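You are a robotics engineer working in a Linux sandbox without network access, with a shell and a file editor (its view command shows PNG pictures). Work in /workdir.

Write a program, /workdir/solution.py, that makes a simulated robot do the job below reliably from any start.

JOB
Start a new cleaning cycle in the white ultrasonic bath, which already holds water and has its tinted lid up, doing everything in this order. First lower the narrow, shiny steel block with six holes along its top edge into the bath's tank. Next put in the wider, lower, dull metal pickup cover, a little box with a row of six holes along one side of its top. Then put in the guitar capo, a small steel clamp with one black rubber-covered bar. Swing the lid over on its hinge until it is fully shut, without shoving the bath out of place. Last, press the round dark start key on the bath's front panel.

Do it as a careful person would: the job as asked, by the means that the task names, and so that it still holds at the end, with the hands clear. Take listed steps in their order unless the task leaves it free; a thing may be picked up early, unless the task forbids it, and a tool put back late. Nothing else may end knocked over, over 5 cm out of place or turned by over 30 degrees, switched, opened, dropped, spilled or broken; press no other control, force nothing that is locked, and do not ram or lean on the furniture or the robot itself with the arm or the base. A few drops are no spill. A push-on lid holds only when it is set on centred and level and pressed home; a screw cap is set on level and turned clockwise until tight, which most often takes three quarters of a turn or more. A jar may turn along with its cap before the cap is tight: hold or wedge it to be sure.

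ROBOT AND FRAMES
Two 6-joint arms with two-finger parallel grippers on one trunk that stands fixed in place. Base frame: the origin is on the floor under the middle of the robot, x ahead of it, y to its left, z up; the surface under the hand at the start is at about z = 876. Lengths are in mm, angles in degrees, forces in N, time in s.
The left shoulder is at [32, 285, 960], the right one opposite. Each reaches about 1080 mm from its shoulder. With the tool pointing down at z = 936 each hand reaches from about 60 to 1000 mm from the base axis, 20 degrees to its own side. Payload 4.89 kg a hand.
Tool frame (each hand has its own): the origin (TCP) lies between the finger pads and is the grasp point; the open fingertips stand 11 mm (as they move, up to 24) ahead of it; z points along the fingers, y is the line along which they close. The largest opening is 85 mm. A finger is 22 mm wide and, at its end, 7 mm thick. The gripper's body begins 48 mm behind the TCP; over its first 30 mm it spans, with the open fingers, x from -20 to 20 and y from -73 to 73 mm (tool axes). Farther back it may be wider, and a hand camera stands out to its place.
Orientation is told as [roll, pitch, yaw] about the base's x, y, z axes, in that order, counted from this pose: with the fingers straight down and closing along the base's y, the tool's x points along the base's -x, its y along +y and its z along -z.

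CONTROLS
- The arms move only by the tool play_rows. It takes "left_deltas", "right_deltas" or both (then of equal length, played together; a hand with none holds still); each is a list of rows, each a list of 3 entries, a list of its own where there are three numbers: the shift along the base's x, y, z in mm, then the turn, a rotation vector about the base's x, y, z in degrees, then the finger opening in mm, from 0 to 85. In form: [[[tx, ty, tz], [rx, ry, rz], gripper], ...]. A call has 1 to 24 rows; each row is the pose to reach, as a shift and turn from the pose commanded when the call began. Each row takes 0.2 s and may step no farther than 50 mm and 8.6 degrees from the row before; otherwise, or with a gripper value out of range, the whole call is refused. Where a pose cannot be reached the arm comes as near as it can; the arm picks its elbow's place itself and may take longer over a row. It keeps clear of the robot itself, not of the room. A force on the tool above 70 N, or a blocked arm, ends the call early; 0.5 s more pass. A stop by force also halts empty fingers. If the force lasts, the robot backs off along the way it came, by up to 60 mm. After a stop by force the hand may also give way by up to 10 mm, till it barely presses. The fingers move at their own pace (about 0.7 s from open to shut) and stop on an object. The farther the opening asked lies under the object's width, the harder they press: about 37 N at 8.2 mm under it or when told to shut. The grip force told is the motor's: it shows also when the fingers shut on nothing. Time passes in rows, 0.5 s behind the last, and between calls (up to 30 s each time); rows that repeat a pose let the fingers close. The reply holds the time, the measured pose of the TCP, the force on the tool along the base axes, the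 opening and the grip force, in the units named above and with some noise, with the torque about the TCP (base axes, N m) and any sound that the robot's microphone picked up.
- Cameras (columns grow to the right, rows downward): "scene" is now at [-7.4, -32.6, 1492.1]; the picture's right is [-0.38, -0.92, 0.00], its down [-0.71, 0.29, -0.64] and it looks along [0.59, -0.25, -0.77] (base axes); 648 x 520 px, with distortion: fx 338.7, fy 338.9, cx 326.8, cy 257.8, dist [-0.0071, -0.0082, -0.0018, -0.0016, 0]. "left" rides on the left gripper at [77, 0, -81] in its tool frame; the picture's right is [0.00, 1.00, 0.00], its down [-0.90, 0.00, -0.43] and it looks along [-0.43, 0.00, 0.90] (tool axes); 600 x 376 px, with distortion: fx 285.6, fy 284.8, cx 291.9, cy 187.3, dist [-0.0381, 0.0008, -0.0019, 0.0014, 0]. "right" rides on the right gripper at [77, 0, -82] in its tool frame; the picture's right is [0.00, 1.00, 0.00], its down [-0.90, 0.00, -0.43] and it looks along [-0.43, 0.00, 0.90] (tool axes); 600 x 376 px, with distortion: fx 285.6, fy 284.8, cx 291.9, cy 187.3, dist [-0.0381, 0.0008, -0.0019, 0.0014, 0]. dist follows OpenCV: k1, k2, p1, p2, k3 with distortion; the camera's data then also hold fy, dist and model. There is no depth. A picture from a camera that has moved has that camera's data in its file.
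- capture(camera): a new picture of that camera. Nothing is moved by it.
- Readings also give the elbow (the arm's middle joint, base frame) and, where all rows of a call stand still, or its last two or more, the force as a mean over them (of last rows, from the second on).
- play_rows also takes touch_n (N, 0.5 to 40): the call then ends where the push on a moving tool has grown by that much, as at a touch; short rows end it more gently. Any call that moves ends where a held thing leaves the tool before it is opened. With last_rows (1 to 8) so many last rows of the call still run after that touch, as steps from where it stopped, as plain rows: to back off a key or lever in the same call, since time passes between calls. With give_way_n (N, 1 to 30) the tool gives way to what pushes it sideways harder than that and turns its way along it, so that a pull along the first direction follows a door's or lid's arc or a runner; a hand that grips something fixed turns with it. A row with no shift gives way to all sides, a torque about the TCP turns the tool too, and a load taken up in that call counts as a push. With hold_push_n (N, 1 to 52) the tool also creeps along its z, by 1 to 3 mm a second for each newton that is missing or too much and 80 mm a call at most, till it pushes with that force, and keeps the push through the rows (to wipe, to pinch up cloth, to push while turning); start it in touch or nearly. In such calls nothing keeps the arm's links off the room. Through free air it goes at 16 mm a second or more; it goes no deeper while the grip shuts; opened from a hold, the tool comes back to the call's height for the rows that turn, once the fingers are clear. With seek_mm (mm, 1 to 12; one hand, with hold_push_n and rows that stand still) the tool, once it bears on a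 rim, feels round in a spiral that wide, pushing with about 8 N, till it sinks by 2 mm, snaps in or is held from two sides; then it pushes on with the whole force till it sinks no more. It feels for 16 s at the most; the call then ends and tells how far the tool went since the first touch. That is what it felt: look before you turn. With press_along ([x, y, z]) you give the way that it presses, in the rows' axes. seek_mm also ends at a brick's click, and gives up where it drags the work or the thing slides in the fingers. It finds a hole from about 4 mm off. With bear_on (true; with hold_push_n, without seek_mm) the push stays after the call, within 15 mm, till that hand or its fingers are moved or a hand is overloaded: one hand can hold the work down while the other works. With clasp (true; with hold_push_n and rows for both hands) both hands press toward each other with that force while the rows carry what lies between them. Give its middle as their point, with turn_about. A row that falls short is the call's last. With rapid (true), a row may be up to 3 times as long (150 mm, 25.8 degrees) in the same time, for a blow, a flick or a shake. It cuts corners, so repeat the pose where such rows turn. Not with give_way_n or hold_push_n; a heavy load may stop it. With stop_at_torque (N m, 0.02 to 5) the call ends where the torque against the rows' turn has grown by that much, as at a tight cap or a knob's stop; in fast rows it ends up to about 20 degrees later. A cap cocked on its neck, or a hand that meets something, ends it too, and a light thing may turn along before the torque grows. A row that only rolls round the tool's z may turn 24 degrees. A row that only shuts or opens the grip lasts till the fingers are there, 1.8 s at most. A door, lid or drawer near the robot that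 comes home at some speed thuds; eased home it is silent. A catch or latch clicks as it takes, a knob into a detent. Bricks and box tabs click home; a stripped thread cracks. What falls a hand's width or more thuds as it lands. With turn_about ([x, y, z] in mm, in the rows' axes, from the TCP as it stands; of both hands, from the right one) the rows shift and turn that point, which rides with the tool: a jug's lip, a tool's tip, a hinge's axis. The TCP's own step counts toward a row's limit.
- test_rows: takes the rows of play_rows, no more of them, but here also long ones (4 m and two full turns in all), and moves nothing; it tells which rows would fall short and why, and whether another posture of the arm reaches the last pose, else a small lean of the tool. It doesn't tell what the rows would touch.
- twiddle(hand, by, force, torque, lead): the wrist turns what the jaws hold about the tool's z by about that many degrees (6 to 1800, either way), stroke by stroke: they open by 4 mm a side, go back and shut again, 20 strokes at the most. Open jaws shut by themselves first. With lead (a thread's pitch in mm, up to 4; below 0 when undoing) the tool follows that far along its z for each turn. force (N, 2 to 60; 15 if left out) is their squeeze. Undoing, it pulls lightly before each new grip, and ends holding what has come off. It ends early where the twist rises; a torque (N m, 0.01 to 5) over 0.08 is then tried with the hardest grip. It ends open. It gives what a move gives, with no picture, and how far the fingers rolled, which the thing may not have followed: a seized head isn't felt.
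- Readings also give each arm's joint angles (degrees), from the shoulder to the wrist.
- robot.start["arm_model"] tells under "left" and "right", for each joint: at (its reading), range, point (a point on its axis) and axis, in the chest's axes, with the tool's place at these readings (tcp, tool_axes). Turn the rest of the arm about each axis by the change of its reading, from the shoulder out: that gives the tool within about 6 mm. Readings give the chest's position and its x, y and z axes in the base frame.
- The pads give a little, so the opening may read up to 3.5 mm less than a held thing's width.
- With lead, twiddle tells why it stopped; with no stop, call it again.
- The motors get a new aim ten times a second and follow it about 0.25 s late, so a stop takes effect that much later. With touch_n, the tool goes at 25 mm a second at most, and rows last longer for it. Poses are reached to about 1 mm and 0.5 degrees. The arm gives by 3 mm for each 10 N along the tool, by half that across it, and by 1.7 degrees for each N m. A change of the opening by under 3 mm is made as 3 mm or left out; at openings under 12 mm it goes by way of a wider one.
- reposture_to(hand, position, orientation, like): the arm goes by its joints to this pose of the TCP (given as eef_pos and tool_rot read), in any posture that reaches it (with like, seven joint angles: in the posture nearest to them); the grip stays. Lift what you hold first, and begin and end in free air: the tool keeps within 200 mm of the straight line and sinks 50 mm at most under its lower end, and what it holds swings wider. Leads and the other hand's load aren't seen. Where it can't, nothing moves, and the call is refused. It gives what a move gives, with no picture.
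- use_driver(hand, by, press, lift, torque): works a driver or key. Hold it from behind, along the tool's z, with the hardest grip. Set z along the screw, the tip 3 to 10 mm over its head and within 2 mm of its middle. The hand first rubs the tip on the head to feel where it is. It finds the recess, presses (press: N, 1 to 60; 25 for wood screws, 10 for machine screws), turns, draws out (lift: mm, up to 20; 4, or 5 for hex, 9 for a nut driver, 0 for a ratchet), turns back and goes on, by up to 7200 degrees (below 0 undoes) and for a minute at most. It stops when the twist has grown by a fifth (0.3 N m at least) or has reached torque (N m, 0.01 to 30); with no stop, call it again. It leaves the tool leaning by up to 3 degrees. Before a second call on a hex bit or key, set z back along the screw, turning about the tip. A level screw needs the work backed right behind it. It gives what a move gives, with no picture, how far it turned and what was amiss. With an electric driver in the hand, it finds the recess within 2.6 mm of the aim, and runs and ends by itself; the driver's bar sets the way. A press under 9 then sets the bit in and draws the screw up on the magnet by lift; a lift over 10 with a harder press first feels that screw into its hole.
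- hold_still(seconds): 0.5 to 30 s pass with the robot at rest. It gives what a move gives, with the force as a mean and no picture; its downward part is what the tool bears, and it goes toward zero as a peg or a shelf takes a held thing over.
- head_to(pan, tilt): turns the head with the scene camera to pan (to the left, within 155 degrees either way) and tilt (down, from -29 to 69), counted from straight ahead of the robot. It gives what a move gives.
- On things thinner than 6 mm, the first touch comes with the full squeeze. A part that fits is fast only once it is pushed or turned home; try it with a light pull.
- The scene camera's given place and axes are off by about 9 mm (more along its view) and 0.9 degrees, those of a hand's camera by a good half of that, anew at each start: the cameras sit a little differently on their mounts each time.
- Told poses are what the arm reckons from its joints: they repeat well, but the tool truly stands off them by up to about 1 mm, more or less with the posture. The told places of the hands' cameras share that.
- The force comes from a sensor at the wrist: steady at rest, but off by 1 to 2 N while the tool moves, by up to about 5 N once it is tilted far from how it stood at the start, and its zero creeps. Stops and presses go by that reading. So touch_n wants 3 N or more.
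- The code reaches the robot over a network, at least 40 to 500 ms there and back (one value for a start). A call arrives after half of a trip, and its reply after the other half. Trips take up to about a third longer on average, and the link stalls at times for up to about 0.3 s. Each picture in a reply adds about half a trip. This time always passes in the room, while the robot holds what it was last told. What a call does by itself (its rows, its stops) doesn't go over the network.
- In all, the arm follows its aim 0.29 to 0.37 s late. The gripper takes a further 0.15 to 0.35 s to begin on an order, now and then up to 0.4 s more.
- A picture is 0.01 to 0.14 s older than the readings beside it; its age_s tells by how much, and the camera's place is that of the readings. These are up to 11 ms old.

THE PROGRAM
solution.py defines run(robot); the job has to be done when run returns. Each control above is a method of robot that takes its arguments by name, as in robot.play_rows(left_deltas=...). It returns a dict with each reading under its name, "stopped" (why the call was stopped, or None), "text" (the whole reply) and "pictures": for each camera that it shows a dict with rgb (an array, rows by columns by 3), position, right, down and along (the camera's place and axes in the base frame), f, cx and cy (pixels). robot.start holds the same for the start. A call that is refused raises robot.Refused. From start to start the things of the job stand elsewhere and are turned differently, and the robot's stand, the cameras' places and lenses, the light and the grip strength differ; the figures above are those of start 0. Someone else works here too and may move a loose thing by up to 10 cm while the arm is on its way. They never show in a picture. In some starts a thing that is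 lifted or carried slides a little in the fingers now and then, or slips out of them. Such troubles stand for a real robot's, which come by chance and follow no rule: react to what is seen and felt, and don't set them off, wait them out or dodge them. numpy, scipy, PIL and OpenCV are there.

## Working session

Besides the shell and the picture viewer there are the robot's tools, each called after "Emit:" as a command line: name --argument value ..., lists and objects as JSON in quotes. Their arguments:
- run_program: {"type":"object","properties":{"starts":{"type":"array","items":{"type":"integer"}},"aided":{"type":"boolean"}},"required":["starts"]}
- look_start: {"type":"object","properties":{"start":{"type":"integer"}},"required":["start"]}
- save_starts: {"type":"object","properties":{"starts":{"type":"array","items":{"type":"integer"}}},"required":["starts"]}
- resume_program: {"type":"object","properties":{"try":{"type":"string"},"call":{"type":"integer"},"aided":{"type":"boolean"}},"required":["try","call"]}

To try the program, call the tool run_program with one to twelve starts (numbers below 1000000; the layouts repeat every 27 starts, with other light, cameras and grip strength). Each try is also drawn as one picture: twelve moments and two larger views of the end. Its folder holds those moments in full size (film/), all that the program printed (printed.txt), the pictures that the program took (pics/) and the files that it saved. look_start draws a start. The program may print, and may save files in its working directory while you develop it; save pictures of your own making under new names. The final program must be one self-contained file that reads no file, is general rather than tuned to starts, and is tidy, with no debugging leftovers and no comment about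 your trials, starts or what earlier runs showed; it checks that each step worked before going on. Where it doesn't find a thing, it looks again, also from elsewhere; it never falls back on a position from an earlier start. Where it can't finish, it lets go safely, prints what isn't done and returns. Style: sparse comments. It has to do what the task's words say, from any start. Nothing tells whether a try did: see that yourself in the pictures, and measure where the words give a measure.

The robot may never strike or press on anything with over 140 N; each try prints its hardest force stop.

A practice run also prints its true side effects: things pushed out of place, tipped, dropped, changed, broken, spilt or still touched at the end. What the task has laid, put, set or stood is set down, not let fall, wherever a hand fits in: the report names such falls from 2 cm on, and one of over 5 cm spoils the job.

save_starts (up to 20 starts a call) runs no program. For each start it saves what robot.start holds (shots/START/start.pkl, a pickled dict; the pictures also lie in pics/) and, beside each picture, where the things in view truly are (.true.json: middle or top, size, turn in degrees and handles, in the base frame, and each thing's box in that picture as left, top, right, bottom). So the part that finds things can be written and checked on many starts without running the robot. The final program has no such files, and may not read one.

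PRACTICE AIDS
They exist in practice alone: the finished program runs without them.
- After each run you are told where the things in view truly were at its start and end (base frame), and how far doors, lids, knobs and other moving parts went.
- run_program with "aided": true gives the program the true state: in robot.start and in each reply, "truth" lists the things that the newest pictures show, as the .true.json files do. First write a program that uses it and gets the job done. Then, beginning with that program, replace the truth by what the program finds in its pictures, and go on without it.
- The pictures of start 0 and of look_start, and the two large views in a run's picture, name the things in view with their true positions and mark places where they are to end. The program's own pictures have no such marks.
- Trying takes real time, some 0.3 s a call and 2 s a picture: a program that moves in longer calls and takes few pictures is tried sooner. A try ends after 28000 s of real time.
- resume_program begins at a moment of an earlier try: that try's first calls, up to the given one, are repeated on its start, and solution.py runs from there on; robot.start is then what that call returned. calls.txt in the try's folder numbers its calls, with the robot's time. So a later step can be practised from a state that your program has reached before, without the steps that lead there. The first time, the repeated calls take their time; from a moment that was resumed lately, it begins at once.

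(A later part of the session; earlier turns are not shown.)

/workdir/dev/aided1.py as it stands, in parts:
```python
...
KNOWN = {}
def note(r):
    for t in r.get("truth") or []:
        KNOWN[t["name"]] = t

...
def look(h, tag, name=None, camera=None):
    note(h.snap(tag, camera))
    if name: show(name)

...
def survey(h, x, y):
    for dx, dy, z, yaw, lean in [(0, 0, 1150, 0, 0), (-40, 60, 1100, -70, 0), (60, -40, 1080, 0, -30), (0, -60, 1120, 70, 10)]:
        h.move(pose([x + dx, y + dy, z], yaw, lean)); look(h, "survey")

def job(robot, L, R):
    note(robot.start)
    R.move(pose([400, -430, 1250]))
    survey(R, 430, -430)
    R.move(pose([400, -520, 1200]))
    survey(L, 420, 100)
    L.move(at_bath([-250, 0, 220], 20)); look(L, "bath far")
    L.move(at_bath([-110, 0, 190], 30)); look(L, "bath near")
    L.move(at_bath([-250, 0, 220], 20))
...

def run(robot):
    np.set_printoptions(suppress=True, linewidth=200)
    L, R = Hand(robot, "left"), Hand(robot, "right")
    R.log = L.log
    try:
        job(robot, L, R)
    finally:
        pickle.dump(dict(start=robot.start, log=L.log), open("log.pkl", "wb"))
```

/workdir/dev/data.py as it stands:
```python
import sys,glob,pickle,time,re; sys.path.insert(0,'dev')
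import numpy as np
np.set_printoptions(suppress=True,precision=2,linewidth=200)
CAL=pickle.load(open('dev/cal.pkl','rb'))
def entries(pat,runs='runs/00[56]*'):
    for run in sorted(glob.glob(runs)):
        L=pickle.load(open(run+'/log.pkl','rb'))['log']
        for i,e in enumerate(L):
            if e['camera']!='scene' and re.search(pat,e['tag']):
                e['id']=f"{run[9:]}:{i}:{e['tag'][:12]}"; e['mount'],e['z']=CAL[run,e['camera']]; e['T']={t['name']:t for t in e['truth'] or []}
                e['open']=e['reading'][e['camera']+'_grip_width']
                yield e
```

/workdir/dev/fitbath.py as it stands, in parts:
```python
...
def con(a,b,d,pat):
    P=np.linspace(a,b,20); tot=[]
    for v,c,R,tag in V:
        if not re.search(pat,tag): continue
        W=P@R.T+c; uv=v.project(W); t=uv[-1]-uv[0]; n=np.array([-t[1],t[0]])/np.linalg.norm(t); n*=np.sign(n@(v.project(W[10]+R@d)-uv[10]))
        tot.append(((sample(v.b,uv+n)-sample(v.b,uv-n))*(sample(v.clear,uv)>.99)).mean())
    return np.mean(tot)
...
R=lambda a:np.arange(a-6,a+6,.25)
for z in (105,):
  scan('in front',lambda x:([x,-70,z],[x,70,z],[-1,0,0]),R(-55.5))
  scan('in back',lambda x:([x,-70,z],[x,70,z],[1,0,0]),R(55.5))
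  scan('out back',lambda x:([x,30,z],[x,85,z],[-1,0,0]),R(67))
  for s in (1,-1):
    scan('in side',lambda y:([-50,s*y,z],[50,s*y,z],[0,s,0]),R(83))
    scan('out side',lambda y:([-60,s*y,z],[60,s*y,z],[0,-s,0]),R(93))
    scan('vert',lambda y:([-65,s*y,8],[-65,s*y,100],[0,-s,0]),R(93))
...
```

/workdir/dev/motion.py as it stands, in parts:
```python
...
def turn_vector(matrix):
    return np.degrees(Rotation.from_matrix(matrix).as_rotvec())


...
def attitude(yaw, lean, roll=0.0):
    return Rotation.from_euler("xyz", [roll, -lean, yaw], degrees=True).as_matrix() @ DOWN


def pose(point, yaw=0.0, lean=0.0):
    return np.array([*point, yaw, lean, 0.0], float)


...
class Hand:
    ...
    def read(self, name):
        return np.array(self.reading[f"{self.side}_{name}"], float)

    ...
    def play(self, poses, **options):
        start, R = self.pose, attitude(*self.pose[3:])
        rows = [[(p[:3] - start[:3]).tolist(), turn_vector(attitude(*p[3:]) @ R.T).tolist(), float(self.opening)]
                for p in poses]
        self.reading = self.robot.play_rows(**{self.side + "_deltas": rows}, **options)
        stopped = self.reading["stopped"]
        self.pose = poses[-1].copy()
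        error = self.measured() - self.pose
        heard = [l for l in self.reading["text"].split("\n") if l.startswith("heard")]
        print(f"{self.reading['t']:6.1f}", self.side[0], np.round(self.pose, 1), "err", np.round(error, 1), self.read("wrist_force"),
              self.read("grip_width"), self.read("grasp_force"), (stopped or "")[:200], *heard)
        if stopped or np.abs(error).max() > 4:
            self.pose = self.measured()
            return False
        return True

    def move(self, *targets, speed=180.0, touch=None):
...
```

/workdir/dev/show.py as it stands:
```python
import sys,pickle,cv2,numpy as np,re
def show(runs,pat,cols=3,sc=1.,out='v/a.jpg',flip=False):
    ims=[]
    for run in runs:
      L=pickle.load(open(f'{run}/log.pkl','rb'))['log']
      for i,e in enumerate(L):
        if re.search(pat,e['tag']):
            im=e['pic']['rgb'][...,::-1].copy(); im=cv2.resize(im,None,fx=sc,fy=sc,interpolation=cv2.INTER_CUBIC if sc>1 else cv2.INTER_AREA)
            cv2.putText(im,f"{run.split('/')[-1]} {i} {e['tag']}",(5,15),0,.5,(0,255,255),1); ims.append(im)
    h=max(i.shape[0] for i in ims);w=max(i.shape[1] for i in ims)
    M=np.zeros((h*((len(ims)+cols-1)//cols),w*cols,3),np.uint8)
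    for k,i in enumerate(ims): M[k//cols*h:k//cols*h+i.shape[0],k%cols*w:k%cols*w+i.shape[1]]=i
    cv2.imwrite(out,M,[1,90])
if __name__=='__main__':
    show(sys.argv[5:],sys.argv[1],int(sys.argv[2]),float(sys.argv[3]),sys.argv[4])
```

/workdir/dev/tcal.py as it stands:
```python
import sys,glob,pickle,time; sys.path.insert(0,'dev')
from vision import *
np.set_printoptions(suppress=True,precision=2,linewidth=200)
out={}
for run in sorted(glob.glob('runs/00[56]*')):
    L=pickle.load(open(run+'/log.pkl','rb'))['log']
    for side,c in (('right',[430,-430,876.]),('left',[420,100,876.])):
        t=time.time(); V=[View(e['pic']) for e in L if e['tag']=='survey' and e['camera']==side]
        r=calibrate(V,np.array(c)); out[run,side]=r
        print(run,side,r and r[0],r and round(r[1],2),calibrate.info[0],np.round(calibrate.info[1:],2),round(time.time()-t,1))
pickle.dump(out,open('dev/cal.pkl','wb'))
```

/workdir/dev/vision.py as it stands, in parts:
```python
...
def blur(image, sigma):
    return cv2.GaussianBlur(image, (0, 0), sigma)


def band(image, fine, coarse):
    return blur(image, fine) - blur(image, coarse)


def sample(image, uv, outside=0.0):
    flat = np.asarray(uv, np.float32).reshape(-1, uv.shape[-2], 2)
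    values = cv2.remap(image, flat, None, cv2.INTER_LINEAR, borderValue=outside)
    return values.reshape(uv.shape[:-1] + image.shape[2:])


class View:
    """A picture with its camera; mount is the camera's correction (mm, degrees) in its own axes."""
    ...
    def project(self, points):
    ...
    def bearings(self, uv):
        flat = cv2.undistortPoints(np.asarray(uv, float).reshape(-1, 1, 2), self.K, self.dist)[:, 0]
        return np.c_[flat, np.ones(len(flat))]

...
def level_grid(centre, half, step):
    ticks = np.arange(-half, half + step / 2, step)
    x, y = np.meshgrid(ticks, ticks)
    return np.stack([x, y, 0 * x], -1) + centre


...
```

```bash
cd /workdir; sed -i '/^for z in (105,):/,$d' dev/fitbath.py; cat >> dev/fitbath.py <<'E'
def scan2(name,f,r1,r2):
    S=np.array([[con(*f(x,z),'.') for x in r1] for z in r2]); j,i=np.unravel_index(S.argmax(),S.shape)
    print(name,r1[i],r2[j],round(S.max(),3),'| per z',[(float(z),float(r1[s.argmax()]),round(float(s.max()),3)) for z,s in zip(r2,S)][::2])
Z=np.arange(102,112,1.); R=lambda a:np.arange(a-7,a+7,.5)
scan2('in front',lambda x,z:([x,-70,z],[x,70,z],[-1,0,0]),R(-58),Z)
scan2('out back',lambda x,z:([x,30,z],[x,85,z],[-1,0,0]),R(62),Z)
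scan2('in back',lambda x,z:([x,-70,z],[x,70,z],[1,0,0]),R(49),Z)
scan2('in side',lambda y,z:([-50,y,z],[45,y,z],[0,1,0]),R(81),Z)
scan2('out side',lambda y,z:([-60,y,z],[55,y,z],[0,-1,0]),R(92),Z)
ims=[]
for pat in ('near','tank'):
    g=level_grid(np.array([0,0,105.]),110,.25); acc=[sample(v.rgb,v.project(g@Rm.T+c)) for v,c,Rm,tag in V if pat in tag]
    ims.append(np.mean(acc,0))
for m in ims:
    for k in range(-100,101,20):
        p=440+k*4; cv2.line(m,(p,0),(p,900),(0,190,0),1); cv2.line(m,(0,p),(900,p),(0,190,0),1); cv2.putText(m,str(k),(p+2,12),0,.45,(255,255,0),1); cv2.putText(m,str(k),(2,p-2),0,.45,(255,255,0),1)
cv2.imwrite('v/a.jpg',np.hstack(ims)[...,::-1])
E
python dev/fitbath.py
```

```text
in front -54.5 102.0 0.326 | per z [(102.0, -54.5, 0.326), (104.0, -56.5, 0.294), (106.0, -60.0, 0.187), (108.0, -63.0, 0.153), (110.0, -65.0, 0.098)]
out back 64.0 104.0 0.271 | per z [(102.0, 68.5, 0.269), (104.0, 64.0, 0.271), (106.0, 60.0, 0.268), (108.0, 56.0, 0.26), (110.0, 55.0, 0.127)]
in back 48.5 104.0 0.283 | per z [(102.0, 52.5, 0.278), (104.0, 48.5, 0.283), (106.0, 45.0, 0.282), (108.0, 42.0, 0.245), (110.0, 42.0, 0.03)]
in side 81.5 104.0 0.169 | per z [(102.0, 83.0, 0.159), (104.0, 81.5, 0.169), (106.0, 80.0, 0.16), (108.0, 78.5, 0.149), (110.0, 77.0, 0.132)]
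out side 93.0 104.0 0.202 | per z [(102.0, 95.0, 0.197), (104.0, 93.0, 0.202), (106.0, 91.5, 0.194), (108.0, 89.5, 0.185), (110.0, 88.0, 0.164)][ WARN:0@7.254] global loadsave.cpp:1063 imwrite_ Unsupported depth image for selected encoder is fallbacked to CV_8U.
```

View /workdir/v/a.jpg

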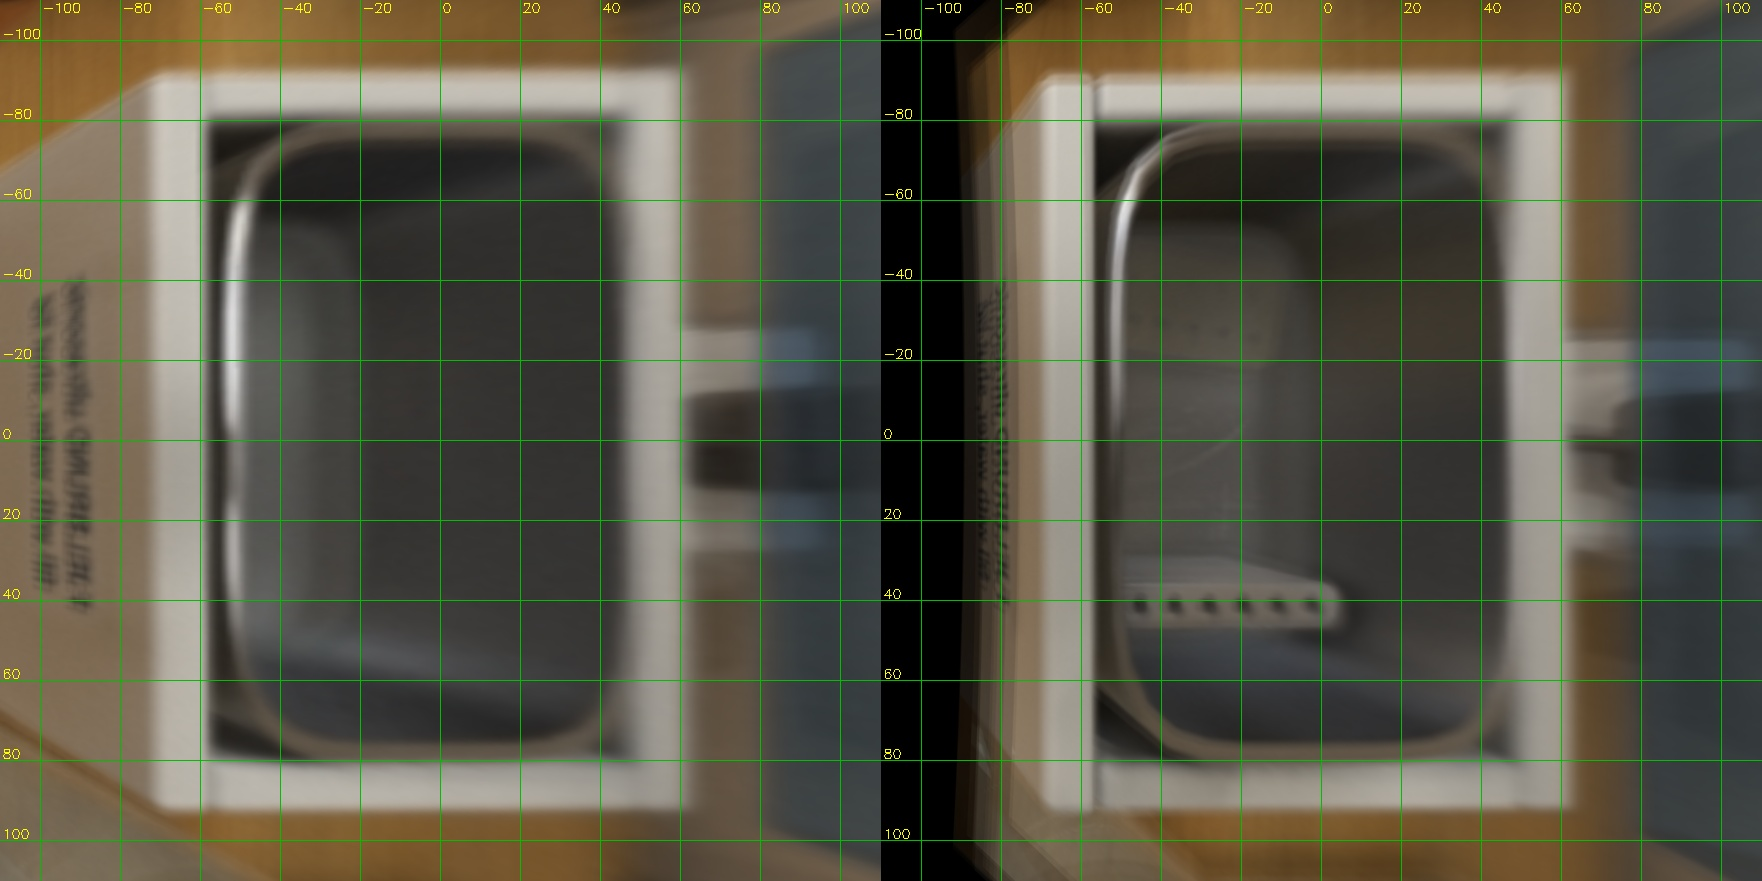

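```bash
cd /workdir; python - <<'E'
a=open('dev/aided1.py').read()
head=a[:a.index('def job(')]
job='''
def test(h, *targets):
    start, R = h.pose, attitude(*h.pose[3:])
    rows = [[(p[:3] - start[:3]).tolist(), turn_vector(attitude(*p[3:]) @ R.T).tolist(), 85.] for p in targets]
    r = h.robot.test_rows(**{h.side + "_deltas": rows})
    print("TEST", [np.round(t) .tolist() for t in targets], {k: v for k, v in r.items() if k not in ("truth",)})

def stereo(h, c, tag):
    for dx, dy in ((-25, -25), (-25, 25), (20, 0)):
        h.move(pose([c[0] + 45 + dx, c[1] + dy, 1150], 0, -15)); look(h, tag)

def job(robot, L, R):
    note(robot.start)
    test(L, pose([400, 100, 1000]))
    test(L, pose([235, 366, 1050], -69, 23), pose([235, 366, 920], -69, 23))
    test(L, pose([235, 366, 1050], 111, 23), pose([235, 366, 920], 111, 23))
    test(L, pose([1000, 0, 1000], 0, 0))
    test(L, pose([400, 0, 1000], 170, 25))
    R.move(pose([400, -430, 1250]))
    survey(R, 430, -430)
    stereo(R, KNOWN["capo"]["centre"], "stereo capo")
    R.move(pose([400, -520, 1200]))
    survey(L, 420, 100)
    stereo(L, KNOWN["tremolo block"]["centre"], "stereo block")
    stereo(L, [400, 0], "stereo middle")
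    L.move(pose([500, 150, 1150], 0, 35)); look(L, "bath search")

'''
open('solution.py','w').write(open('dev/motion.py').read().replace('        print(f"{self.reading','        if stopped or np.abs(error).max() > 4: print(f"{self.reading')+head+job+a[a.index('def run('):])
E
```

```text
(no output)
```

Emit:
run_program --starts '[3,22]' --aided true

```text
start 3: the program ran to its end; ended at 55 s after 43 calls; force stops 0; side effects: none; picture: runs/007_start3/film.png
truly, at the start (base frame, mm): tremolo block middle [331.0, -140.0, 894.0], turned 40.0 degrees; ultrasonic bath middle [910.0, 90.0, 929.0], turned -90.0 degrees; pickup cover middle [308.0, -28.0, 885.0], turned 48.0 degrees; capo middle [624.0, -843.0, 885.0], turned -90.0 degrees; bath lid middle [962.0, 90.0, 1052.0], turned to 75.0 degrees (shut 0.0, open 100.0); start key middle [842.0, 40.0, 902.0], slid to -0.0 (shut 0.0, open 2.0); guitar neck middle [580.0, -207.0, 891.0], turned 90.0 degrees
truly, at the end (base frame, mm): tremolo block middle [331.0, -140.0, 894.0], turned 40.0 degrees; ultrasonic bath middle [910.0, 90.0, 929.0], turned -90.0 degrees; pickup cover middle [308.0, -28.0, 885.0], turned 48.0 degrees; capo middle [624.0, -843.0, 885.0], turned -90.0 degrees; bath lid middle [962.0, 90.0, 1052.0], turned to 75.0 degrees (shut 0.0, open 100.0); start key middle [842.0, 40.0, 902.0], slid to -0.0 (shut 0.0, open 2.0); oiling tin middle [540.0, 200.0, 882.0], turned -90.0 degrees; fourth tuning key middle [527.0, 70.0, 886.0], turned to -0.0 degrees (shut 0.0, open 360.0); fifth tuning key middle [527.0, 34.0, 886.0], turned to -0.0 degrees (shut 0.0, open 360.0); sixth tuning key middle [527.0, -2.0, 886.0], turned to -0.0 degrees (shut 0.0, open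 360.0); third tuning key middle [633.0, 70.0, 886.0], turned to 0.0 degrees (shut 0.0, open 360.0); second tuning key middle [633.0, 34.0, 886.0], turned to 0.0 degrees (shut 0.0, open 360.0); press lever middle [734.0, 368.0, 1142.0], turned to -0.0 degrees (shut 0.0, open 110.0); fret middle [680.0, 250.0, 900.0], slid to 0.0 (shut 0.0, open 2.0); press ram middle [670.0, 400.0, 1012.0], slid to 0.0 (shut 0.0, open 24.0); first tuning key middle [633.0, -2.0, 886.0], turned to 0.0 degrees (shut 0.0, open 360.0)
truly, parts that move: bath lid turns from 0 (shut) to 100 (open) degrees: 75 at the start, 75 to 75 on the way, 75 at the end; start key slides from 0 (shut) to 2 (open) mm: -0 at the start, -0 to -0 on the way, -0 at the end; sixth tuning key turns from 0 (shut) to 360 (open) degrees: -0 at the start, -0 to -0 on the way, -0 at the end; heat dial turns from -120 (shut) to 120 (open) degrees: -120 at the start, -120 to -120 on the way, -120 at the end; soldering station switch turns from -14 (shut) to 14 (open) degrees: -14 at the start, -14 to -14 on the way, -14 at the end; green tape roll turns from 0 (shut) to 360 (open) degrees: -0 at the start, -0 to -0 on the way, -0 at the end; yellow tape roll turns from 0 (shut) to 360 (open) degrees: -0 at the start, -0 to -0 on the way, -0 at the end; red tape roll turns from 0 (shut) to 360 (open) degrees: -0 at the start, -0 to -0 on the way, -0 at the end
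TEST [[400.0, 100.0, 1000.0, 0.0, 0.0, 0.0]] {'stopped': None, 'text': 'every row is in reach', 'every row is in reach': '', 'pictures': {}}
TEST [[235.0, 366.0, 1050.0, -69.0, 23.0, 0.0], [235.0, 366.0, 920.0, -69.0, 23.0, 0.0]] {'stopped': None, 'text': "left hand would fall short: row 1, 2 (row 1: the arm would meet the robot's body; short by 89.0 mm and 18.0 degrees; no clear posture reaches the last pose from here)", 'left hand would fall short': "row 1, 2 (row 1: the arm would meet the robot's body; short by 89.0 mm and 18.0 degrees; no clear posture reaches the last pose from here)", 'pictures': {}}
TEST [[235.0, 366.0, 1050.0, 111.0, 23.0, 0.0], [235.0, 366.0, 920.0, 111.0, 23.0, 0.0]] {'stopped': None, 'text': 'every row is in reach', 'every row is in reach': '', 'pictures': {}}
TEST [[1000.0, 0.0, 1000.0, 0.0, 0.0, 0.0]] {'stopped': None, 'text': 'left hand would fall short: row 1 (row 1: joint 3 at its end (1 is at the shoulder); short by 215.0 mm and 0.0 degrees; no clear posture reaches the last pose from here)', 'left hand would fall short': 'row 1 (row 1: joint 3 at its end (1 is at the shoulder); short by 215.0 mm and 0.0 degrees; no clear posture reaches the last pose from here)', 'pictures': {}}
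TEST [[400.0, 0.0, 1000.0, 170.0, 25.0, 0.0]] {'stopped': None, 'text': 'left hand would fall short: row 1 (row 1: joint 6 at its end (1 is at the shoulder); short by 51.0 mm and 26.0 degrees; another posture of the arm reaches the last pose)', 'left hand would fall short': 'row 1 (row 1: joint 6 at its end (1 is at the shoulder); short by 51.0 mm and 26.0 degrees; another posture of the arm reaches the last pose)', 'pictures': {}}
  24.0 r [ 689. -843. 1150.    0.  -15.    0.] err [-11.3   6.3  -0.8   0.2   0.3  -0.1] [-0.5  0.9 -0.7] 85.2 0.0

start 22: the program ran to its end; ended at 48 s after 43 calls; force stops 0; side effects: none; picture: runs/007_start22/film.png
truly, at the start (base frame, mm): tremolo block middle [235.0, 366.0, 894.0], turned 111.0 degrees; ultrasonic bath middle [910.0, 390.0, 929.0], turned -90.0 degrees; pickup cover middle [293.0, 178.0, 885.0], turned -179.0 degrees; capo middle [401.0, -499.0, 885.0], turned -34.0 degrees; bath lid middle [962.0, 390.0, 1052.0], turned to 75.0 degrees (shut 0.0, open 100.0); start key middle [842.0, 340.0, 902.0], slid to -0.0 (shut 0.0, open 2.0); guitar neck middle [580.0, 93.0, 891.0], turned 90.0 degrees
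truly, at the end (base frame, mm): tremolo block middle [235.0, 366.0, 894.0], turned 111.0 degrees; ultrasonic bath middle [910.0, 390.0, 929.0], turned -90.0 degrees; pickup cover middle [293.0, 178.0, 885.0], turned -179.0 degrees; capo middle [401.0, -499.0, 885.0], turned -34.0 degrees; bath lid middle [962.0, 390.0, 1052.0], turned to 75.0 degrees (shut 0.0, open 100.0); start key middle [842.0, 340.0, 902.0], slid to -0.0 (shut 0.0, open 2.0); guitar neck middle [580.0, 93.0, 891.0], turned 90.0 degrees; sixth tuning key middle [527.0, 298.0, 886.0], turned to -0.0 degrees (shut 0.0, open 360.0); capo jaw middle [397.0, -495.0, 885.0], turned to -0.0 degrees (shut 10.0, open -8.0); fifth tuning key middle [527.0, 334.0, 886.0], turned to -0.0 degrees (shut 0.0, open 360.0); first tuning key middle [633.0, 298.0, 886.0], turned to 0.0 degrees (shut 0.0, open 360.0); control plate middle [660.0, 250.0, 877.0], turned -86.0 degrees; jack soldering jig middle [700.0, 130.0, 891.0], turned -80.0 degrees; fourth tuning key middle [527.0, 370.0, 886.0], turned to -0.0 degrees (shut 0.0, open 360.0); second tuning key middle [633.0, 334.0, 886.0], turned to 0.0 degrees (shut 0.0, open 360.0); solder spool middle [704.0, 22.0, 890.0], turned -130.0 degrees
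truly, parts that move: bath lid turns from 0 (shut) to 100 (open) degrees: 75 at the start, 75 to 75 on the way, 75 at the end; start key slides from 0 (shut) to 2 (open) mm: -0 at the start, -0 to -0 on the way, -0 at the end; capo jaw turns from 10 (shut) to -8 (open) degrees: -0 at the start, -0 to -0 on the way, -0 at the end; sixth tuning key turns from 0 (shut) to 360 (open) degrees: -0 at the start, -0 to -0 on the way, -0 at the end; fifth tuning key turns from 0 (shut) to 360 (open) degrees: -0 at the start, -0 to -0 on the way, -0 at the end; fourth tuning key turns from 0 (shut) to 360 (open) degrees: -0 at the start, -0 to -0 on the way, -0 at the end; first tuning key turns from 0 (shut) to 360 (open) degrees: 0 at the start, 0 to 0 on the way, 0 at the end; second tuning key turns from 0 (shut) to 360 (open) degrees: 0 at the start, 0 to 0 on the way, 0 at the end
TEST [[400.0, 100.0, 1000.0, 0.0, 0.0, 0.0]] {'stopped': None, 'text': 'every row is in reach', 'every row is in reach': '', 'pictures': {}}
TEST [[235.0, 366.0, 1050.0, -69.0, 23.0, 0.0], [235.0, 366.0, 920.0, -69.0, 23.0, 0.0]] {'stopped': None, 'text': "left hand would fall short: row 1, 2 (row 1: the arm would meet the robot's body; short by 94.0 mm and 23.0 degrees; no clear posture reaches the last pose from here)", 'left hand would fall short': "row 1, 2 (row 1: the arm would meet the robot's body; short by 94.0 mm and 23.0 degrees; no clear posture reaches the last pose from here)", 'pictures': {}}
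TEST [[235.0, 366.0, 1050.0, 111.0, 23.0, 0.0], [235.0, 366.0, 920.0, 111.0, 23.0, 0.0]] {'stopped': None, 'text': 'every row is in reach', 'every row is in reach': '', 'pictures': {}}
TEST [[1000.0, 0.0, 1000.0, 0.0, 0.0, 0.0]] {'stopped': None, 'text': 'left hand would fall short: row 1 (row 1: joint 3 at its end (1 is at the shoulder); short by 201.0 mm and 0.0 degrees; no clear posture reaches the last pose from here)', 'left hand would fall short': 'row 1 (row 1: joint 3 at its end (1 is at the shoulder); short by 201.0 mm and 0.0 degrees; no clear posture reaches the last pose from here)', 'pictures': {}}
TEST [[400.0, 0.0, 1000.0, 170.0, 25.0, 0.0]] {'stopped': None, 'text': 'left hand would fall short: row 1 (row 1: the arm would meet the other arm; short by 167.0 mm and 54.0 degrees; no clear posture reaches the last pose from here; it does with the tool turned by [13.0, -2.0, -6.0] degrees about the base axes)', 'left hand would fall short': 'row 1 (row 1: the arm would meet the other arm; short by 167.0 mm and 54.0 degrees; no clear posture reaches the last pose from here; it does with the tool turned by [13.0, -2.0, -6.0] degrees about the base axes)', 'pictures': {}}
```

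```bash
cd /workdir; sed -i 's/runs\/00\[56\]\*/runs\/00[567]*/' dev/tcal.py; python dev/tcal.py | grep 007; cat >> dev/vision.py <<'E'


def surface_points(views, bench):
    """Points on whatever stands on the bench, by sweeping level planes through pictures from nearby places."""
    def mean(image):
        return cv2.blur(image, (7, 7))

    details = [band(view.log, 0.7, 3) for view in views]
    levels = bench + np.arange(-6, 200, 3.0)
    rows, columns = np.indices(views[0].log.shape)
    pixels, points = np.stack([columns, rows], -1), []
    for view, detail in zip(views, details):
        rays = (view.bearings(pixels[::4, ::4] + 1.5) @ view.axes.T).reshape(*pixels[::4, ::4].shape[:2], 3)
        rays /= -np.minimum(rays[..., 2:], -0.1)
        spread = np.sqrt(mean(detail ** 2))
        scores = []
        for z in levels:
            plane, score = view.position + rays * (view.position[2] - z), 1.0
            for other, other_detail in zip(views, details):
                if other is not view:
                    uv = cv2.resize(other.project(plane).astype(np.float32), detail.shape[::-1])
                    warped = sample(other_detail, uv)
                    agree = mean(detail * warped) / (spread * np.sqrt(np.maximum(mean(warped ** 2), 0)) + 2e-5)
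                    score = np.minimum(score, agree * sample(other.clear, uv))
            scores.append((score * view.clear)[2::4, 2::4])
        scores = np.array(scores)
        best = levels[scores.argmax(0)]
        rival = np.where(np.abs(levels[:, None, None] - best) > 0.06 * (view.position[2] - best), scores, 0).max(0)
        sure = (scores.max(0) > 0.7) & (scores.max(0) > rival + 0.12)
        points.append((view.position + rays * (view.position[2] - best)[..., None])[sure])
    points = np.vstack(points)
    return points[cKDTree(points * [1, 1, 0.6]).query_ball_point(points * [1, 1, 0.6], 7, return_length=True) >= 6]
E
cat > dev/tster.py <<'E'
from data import *
from vision import *
G={}
for e in entries('stereo','runs/007*'): G.setdefault((e['id'].split(':')[0],e['tag']),[]).append(e)
ims=[]
for k,es in G.items():
    V=[View(e['pic'],e['mount'],e['open']) for e in es]; t=time.time(); P=surface_points(V,876.); print(k,len(P),time.time()-t)
    c=np.r_[np.mean([e['pose'][:2] for e in es],0)-[35,0],878]
    g=level_grid(c,200,.9); im=(sample(V[0].rgb,V[0].project(g))[...,::-1]*.8).astype(np.uint8).copy()
    for p in P[np.argsort(P[:,2])]:
        h=p[2]-876; u=((p[:2]-c[:2]+200)/.9).astype(int)
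        col=(120,120,120) if h<8 else tuple(int(x) for x in cv2.applyColorMap(np.uint8([[min(255,h*1.8)]]),cv2.COLORMAP_JET)[0,0])
        cv2.circle(im,tuple(u),0 if h<8 else 1,col,-1)
    ims.append(im)
cv2.imwrite('v/a.jpg',cv2.resize(np.vstack([np.hstack(ims[:3]),np.hstack(ims[3:6])]),None,fx=1.3,fy=1.3),[1,92])
E
python dev/tster.py
```

```text
runs/007_start22 right [-7.1  -8.97 -4.45  0.42 -0.4   0.05] 880.0 [91, 93, 109, 88, 89, 120] [0.09 0.08] 1.5
runs/007_start22 left [ 1.48  0.48 -8.29 -0.3   0.62  0.28] 875.6 [72, 70, 64, 69, 46, 71] [0.11 0.11] 1.6
runs/007_start3 right [-2.88  1.99 -1.11  0.81 -0.18 -0.02] 875.66 [88, 90, 87, 87, 81, 82] [0.08 0.09] 1.6
runs/007_start3 left [ 1.71  3.   -0.36 -0.5   0.53 -0.19] 875.81 [69, 74, 41, 51, 42, 60] [0.14 0.13] 1.6
('start22', 'stereo capo') 17593 1.9416155815124512
('start22', 'stereo block') 6535 2.0115063190460205
('start22', 'stereo middle') 13327 1.8549606800079346
('start3', 'stereo capo') 20765 1.94008469581604
('start3', 'stereo block') 13109 1.808363676071167
('start3', 'stereo middle') 13803 1.593083381652832
```

View /workdir/v/a.jpg

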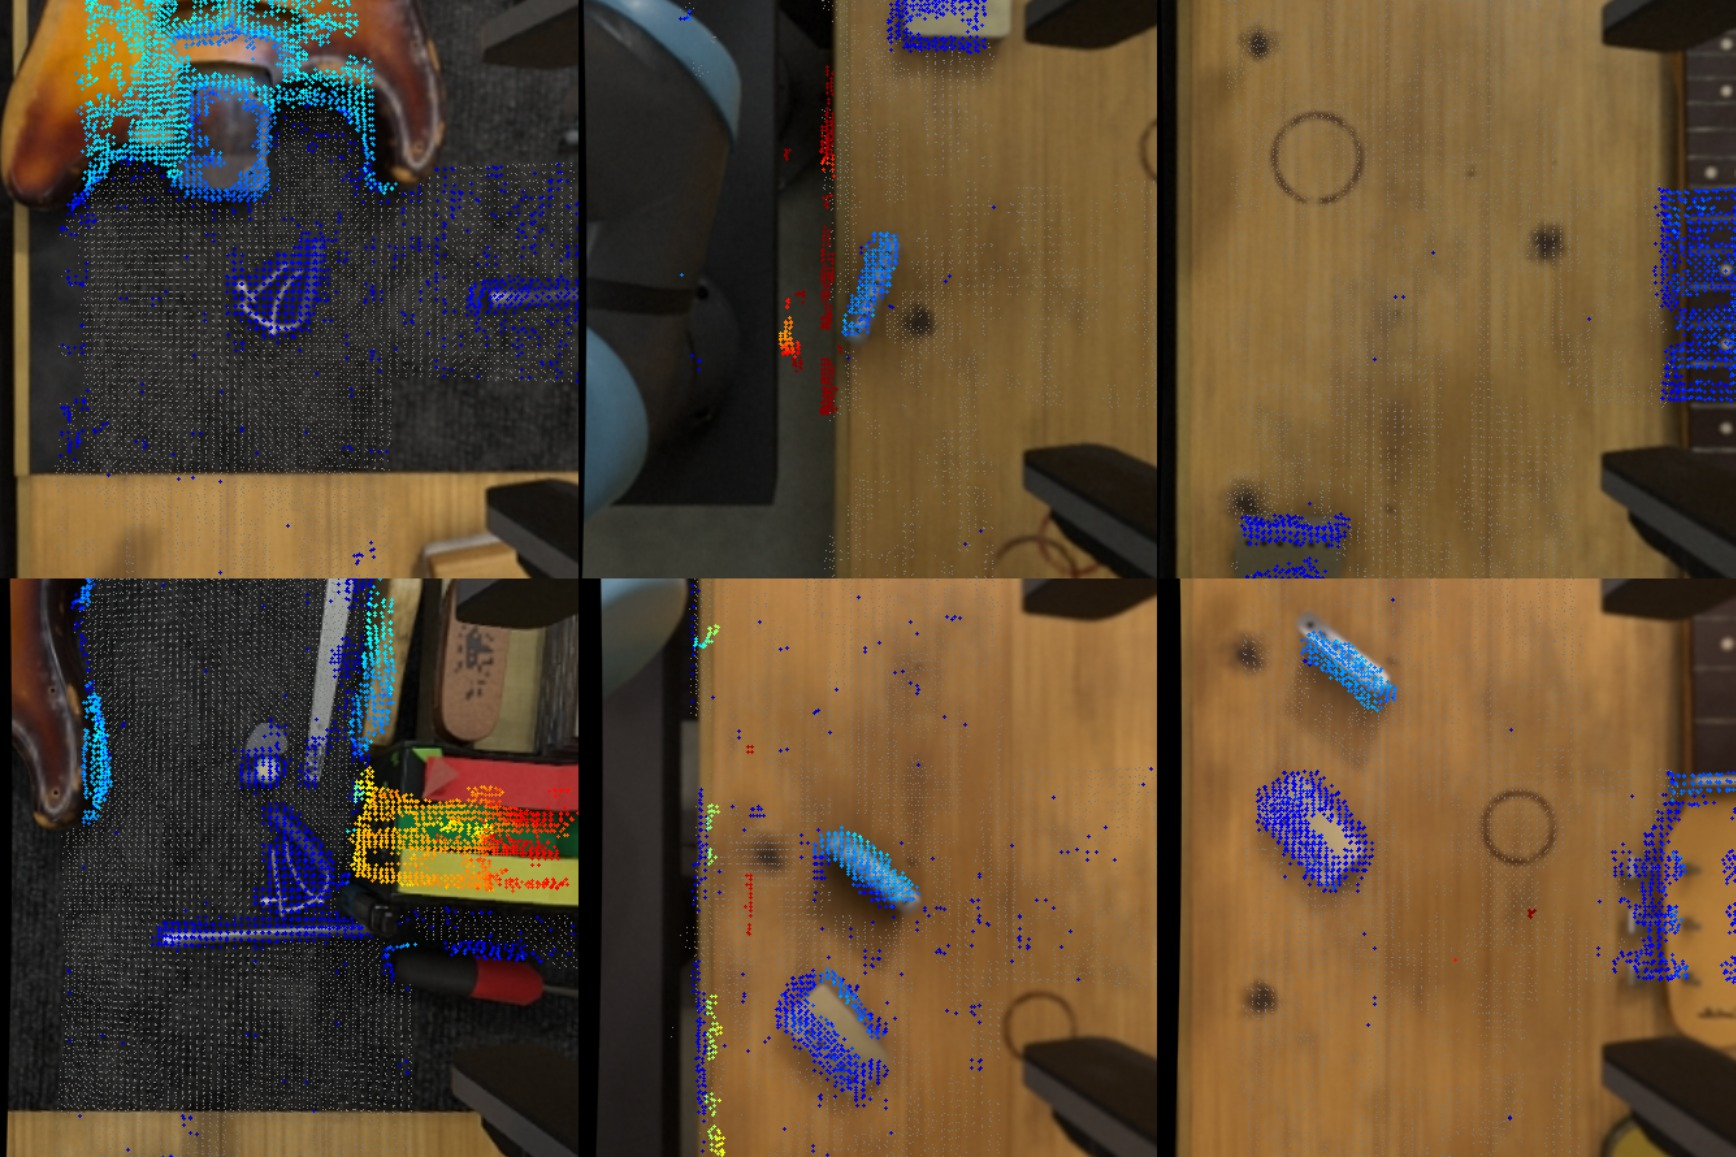

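```bash
cd /workdir; python - <<'E'
s=open('dev/vision.py').read()
s=s[:s.index('def surface_points')]+'''def surface_points(views, bench):
    """Points on whatever stands on the bench, by sweeping level planes through pictures from nearby places."""
    def mean(image):
        return cv2.blur(image, (7, 7))

    details = [band(view.log, 0.7, 3) for view in views]
    pixels = np.stack(np.indices(details[0].shape)[::-1], -1)[::4, ::4] + 1.5
    points = []
    for view, detail in zip(views, details):
        rays = (view.bearings(pixels) @ view.axes.T).reshape(*pixels.shape[:2], 3)
        rays /= -np.minimum(rays[..., 2:], -0.1)
        nearness = np.arange(1 / 1300, 1 / max(130, view.position[2] - bench - 200), 4e-5)
        spread, scores = np.sqrt(np.maximum(mean(detail ** 2), 0)), []
        for level in nearness:
            score = view.clear
            for other, other_detail in zip(views, details):
                if other is not view:
                    uv = cv2.resize(other.project(view.position + rays / level).astype(np.float32), detail.shape[::-1])
                    warped = sample(other_detail, uv)
                    agree = mean(detail * warped) / (spread * np.sqrt(np.maximum(mean(warped ** 2), 0)) + 2e-5)
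                    score = np.minimum(score, agree * sample(other.clear, uv))
            scores.append(score[2::4, 2::4])
        scores = np.array(scores)
        best = scores[1:-1].argmax(0) + 1
        before, peak, after = (np.take_along_axis(scores, best[None] + i, 0)[0] for i in (-1, 0, 1))
        rival = np.where(np.abs(np.arange(len(scores))[:, None, None] - best) > 4, scores, 0).max(0)
        sure = (peak > 0.7) & (peak > rival + 0.15) & (peak > np.maximum(before, after)) & (np.minimum(before, after) > 0.3)
        level = nearness[best[sure]] + 4e-5 * (after - before)[sure] / (4 * peak - 2 * before - 2 * after)[sure]
        points.append(view.position + rays[sure] / level[:, None])
    points = np.vstack(points)
    squat = points * [1, 1, 0.6]
    return points[cKDTree(squat).query_ball_point(squat, 7, return_length=True) >= 7]
'''
open('dev/vision.py','w').write(s)
E
python dev/tster.py >/dev/null; cat > dev/tslide.py <<'E'
from data import *
from vision import *
line=''
for e in entries('^(down|lifted|front|over|relay$)'):
    n='capo' if e['tag']=='relay' else e['tag'].split(' ',1)[1]
    if n not in e['T'] or e['id'].split(':')[0] in('start22','start3','start19') and n=='capo' or 'start22' in e['id']: continue
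    T=e['T'][n]; r=e['reading']; s=e['camera']; ro,pi,ya=r[s+'_tool_rot']
    l=(T['centre']-np.array(r[s+'_eef_pos']))@attitude(ya,-pi,ro)
    if e['tag'].startswith('down'): print(line); line=e['id'].split(':')[0]+' '+s[0]+' '+n[:4]; l0=l; continue
    line+=f" | {e['tag'][:4]} {(l-l0).round(0)} t{T['tilt']}"
print(line)
E
python dev/tslide.py
```

```text
start0 l trem | lift [ 0. -1. -1.] t1 | fron [-0. -0. -0.] t0 | over [-1. -0. -0.] t0
start0 l pick | lift [-0.  1.  1.] t0 | fron [1. 0. 0.] t0 | over [-0. -0. -0.] t0
start0 r capo | lift [ 0.  0. -0.] t0 | rela [ 1. -1.  1.] t4
start0 l capo | lift [ 1.  1. -1.] t0 | fron [ 1.  0. -0.] t0 | over [ 1.  0. -1.] t0
start11 l trem | lift [-1. -1. -1.] t0 | fron [ 1. -2. -1.] t1 | over [ 1. -2. -1.] t1
start11 l pick | lift [-0. -0.  0.] t0 | fron [ 1. -2.  1.] t0 | over [ 1. -1.  0.] t0
start11 r capo | lift [-0. -0. -0.] t0 | rela [ 0. -0. -0.] t0
start11 l capo | lift [ 0. -2.  0.] t0 | fron [ 0. -2.  0.] t0 | over [ 0. -3. -0.] t0
start19 l trem | lift [-0. -0. -0.] t0 | fron [-0. -1.  0.] t0 | over [ 0. -0.  1.] t0
start19 l pick | lift [-0.  0.  0.] t0 | fron [0. 0. 1.] t0 | over [-0.  0.  0.] t0
start2 l trem | lift [ 0. -0.  0.] t0 | fron [ 0. -0.  0.] t0 | over [ 0. -0.  1.] t0
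start2 l pick | lift [0. 0. 0.] t0 | fron [ 0. -0.  1.] t0 | over [1. 0. 1.] t0
start2 r capo | lift [0. 1. 0.] t0 | rela [ 1. -0.  1.] t0
start2 l capo | lift [ 0. -0. -0.] t0 | fron [-0. -1. -0.] t0 | over [-1. -0.  1.] t0
start3 l trem | lift [-1. -0. -0.] t0 | fron [-2. -1.  1.] t0 | over [-1. -1.  1.] t0
start3 l pick | lift [-0. -0.  0.] t0 | fron [-1. -1.  1.] t0 | over [-1. -1.  0.] t0
start7 l trem | lift [ 0. -0. -0.] t0 | fron [1. 1. 0.] t0 | over [ 1. -0.  0.] t0
start7 l pick | lift [ 0.  0. -0.] t0 | fron [1. 0. 1.] t0 | over [ 1. -0.  0.] t0
start7 r capo | lift [-0. -0.  0.] t0 | rela [ 0.  0. -0.] t0
start7 l capo | lift [-0.  1. -0.] t0 | fron [-1.  1. -0.] t0 | over [0. 1. 1.] t0
```

View /workdir/v/a.jpg

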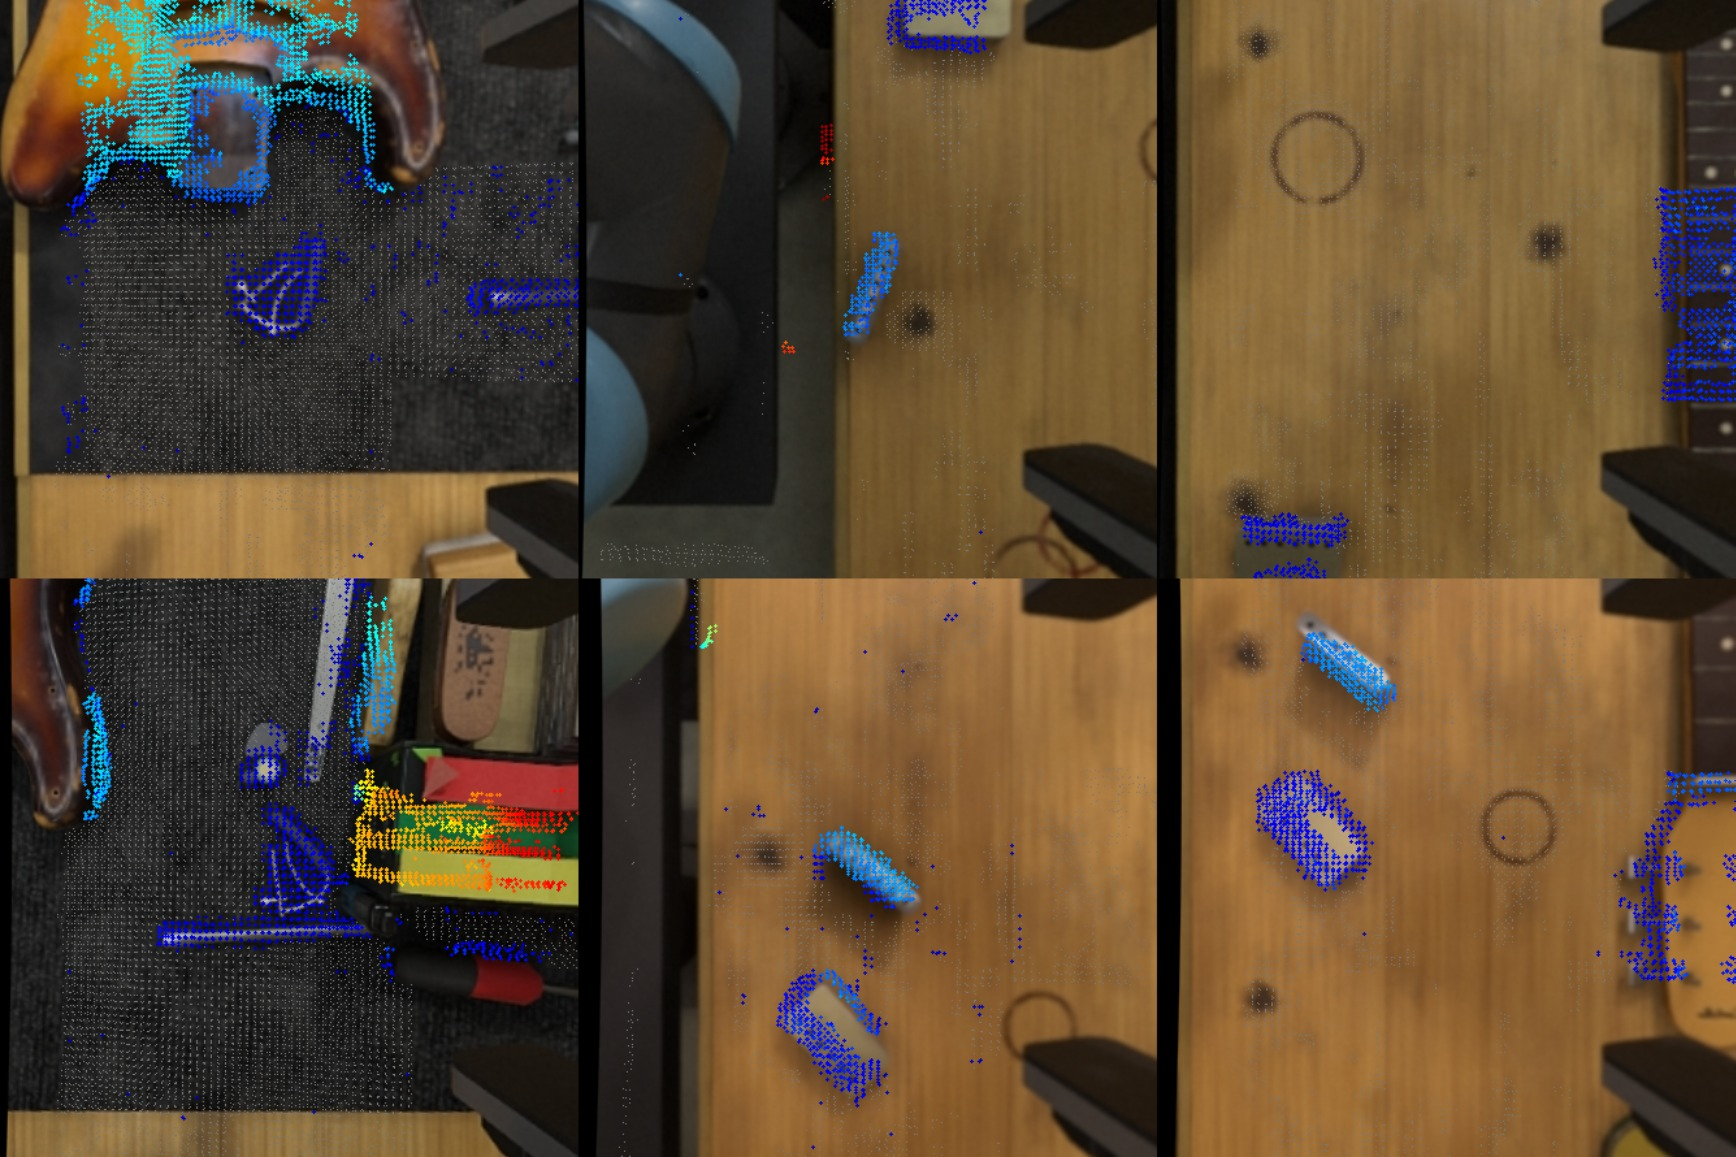

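```bash
cd /workdir; python dev/show.py 'stereo capo|bath search' 2 1.4 v/b.jpg runs/007_start3
```

```text
(no output)
```

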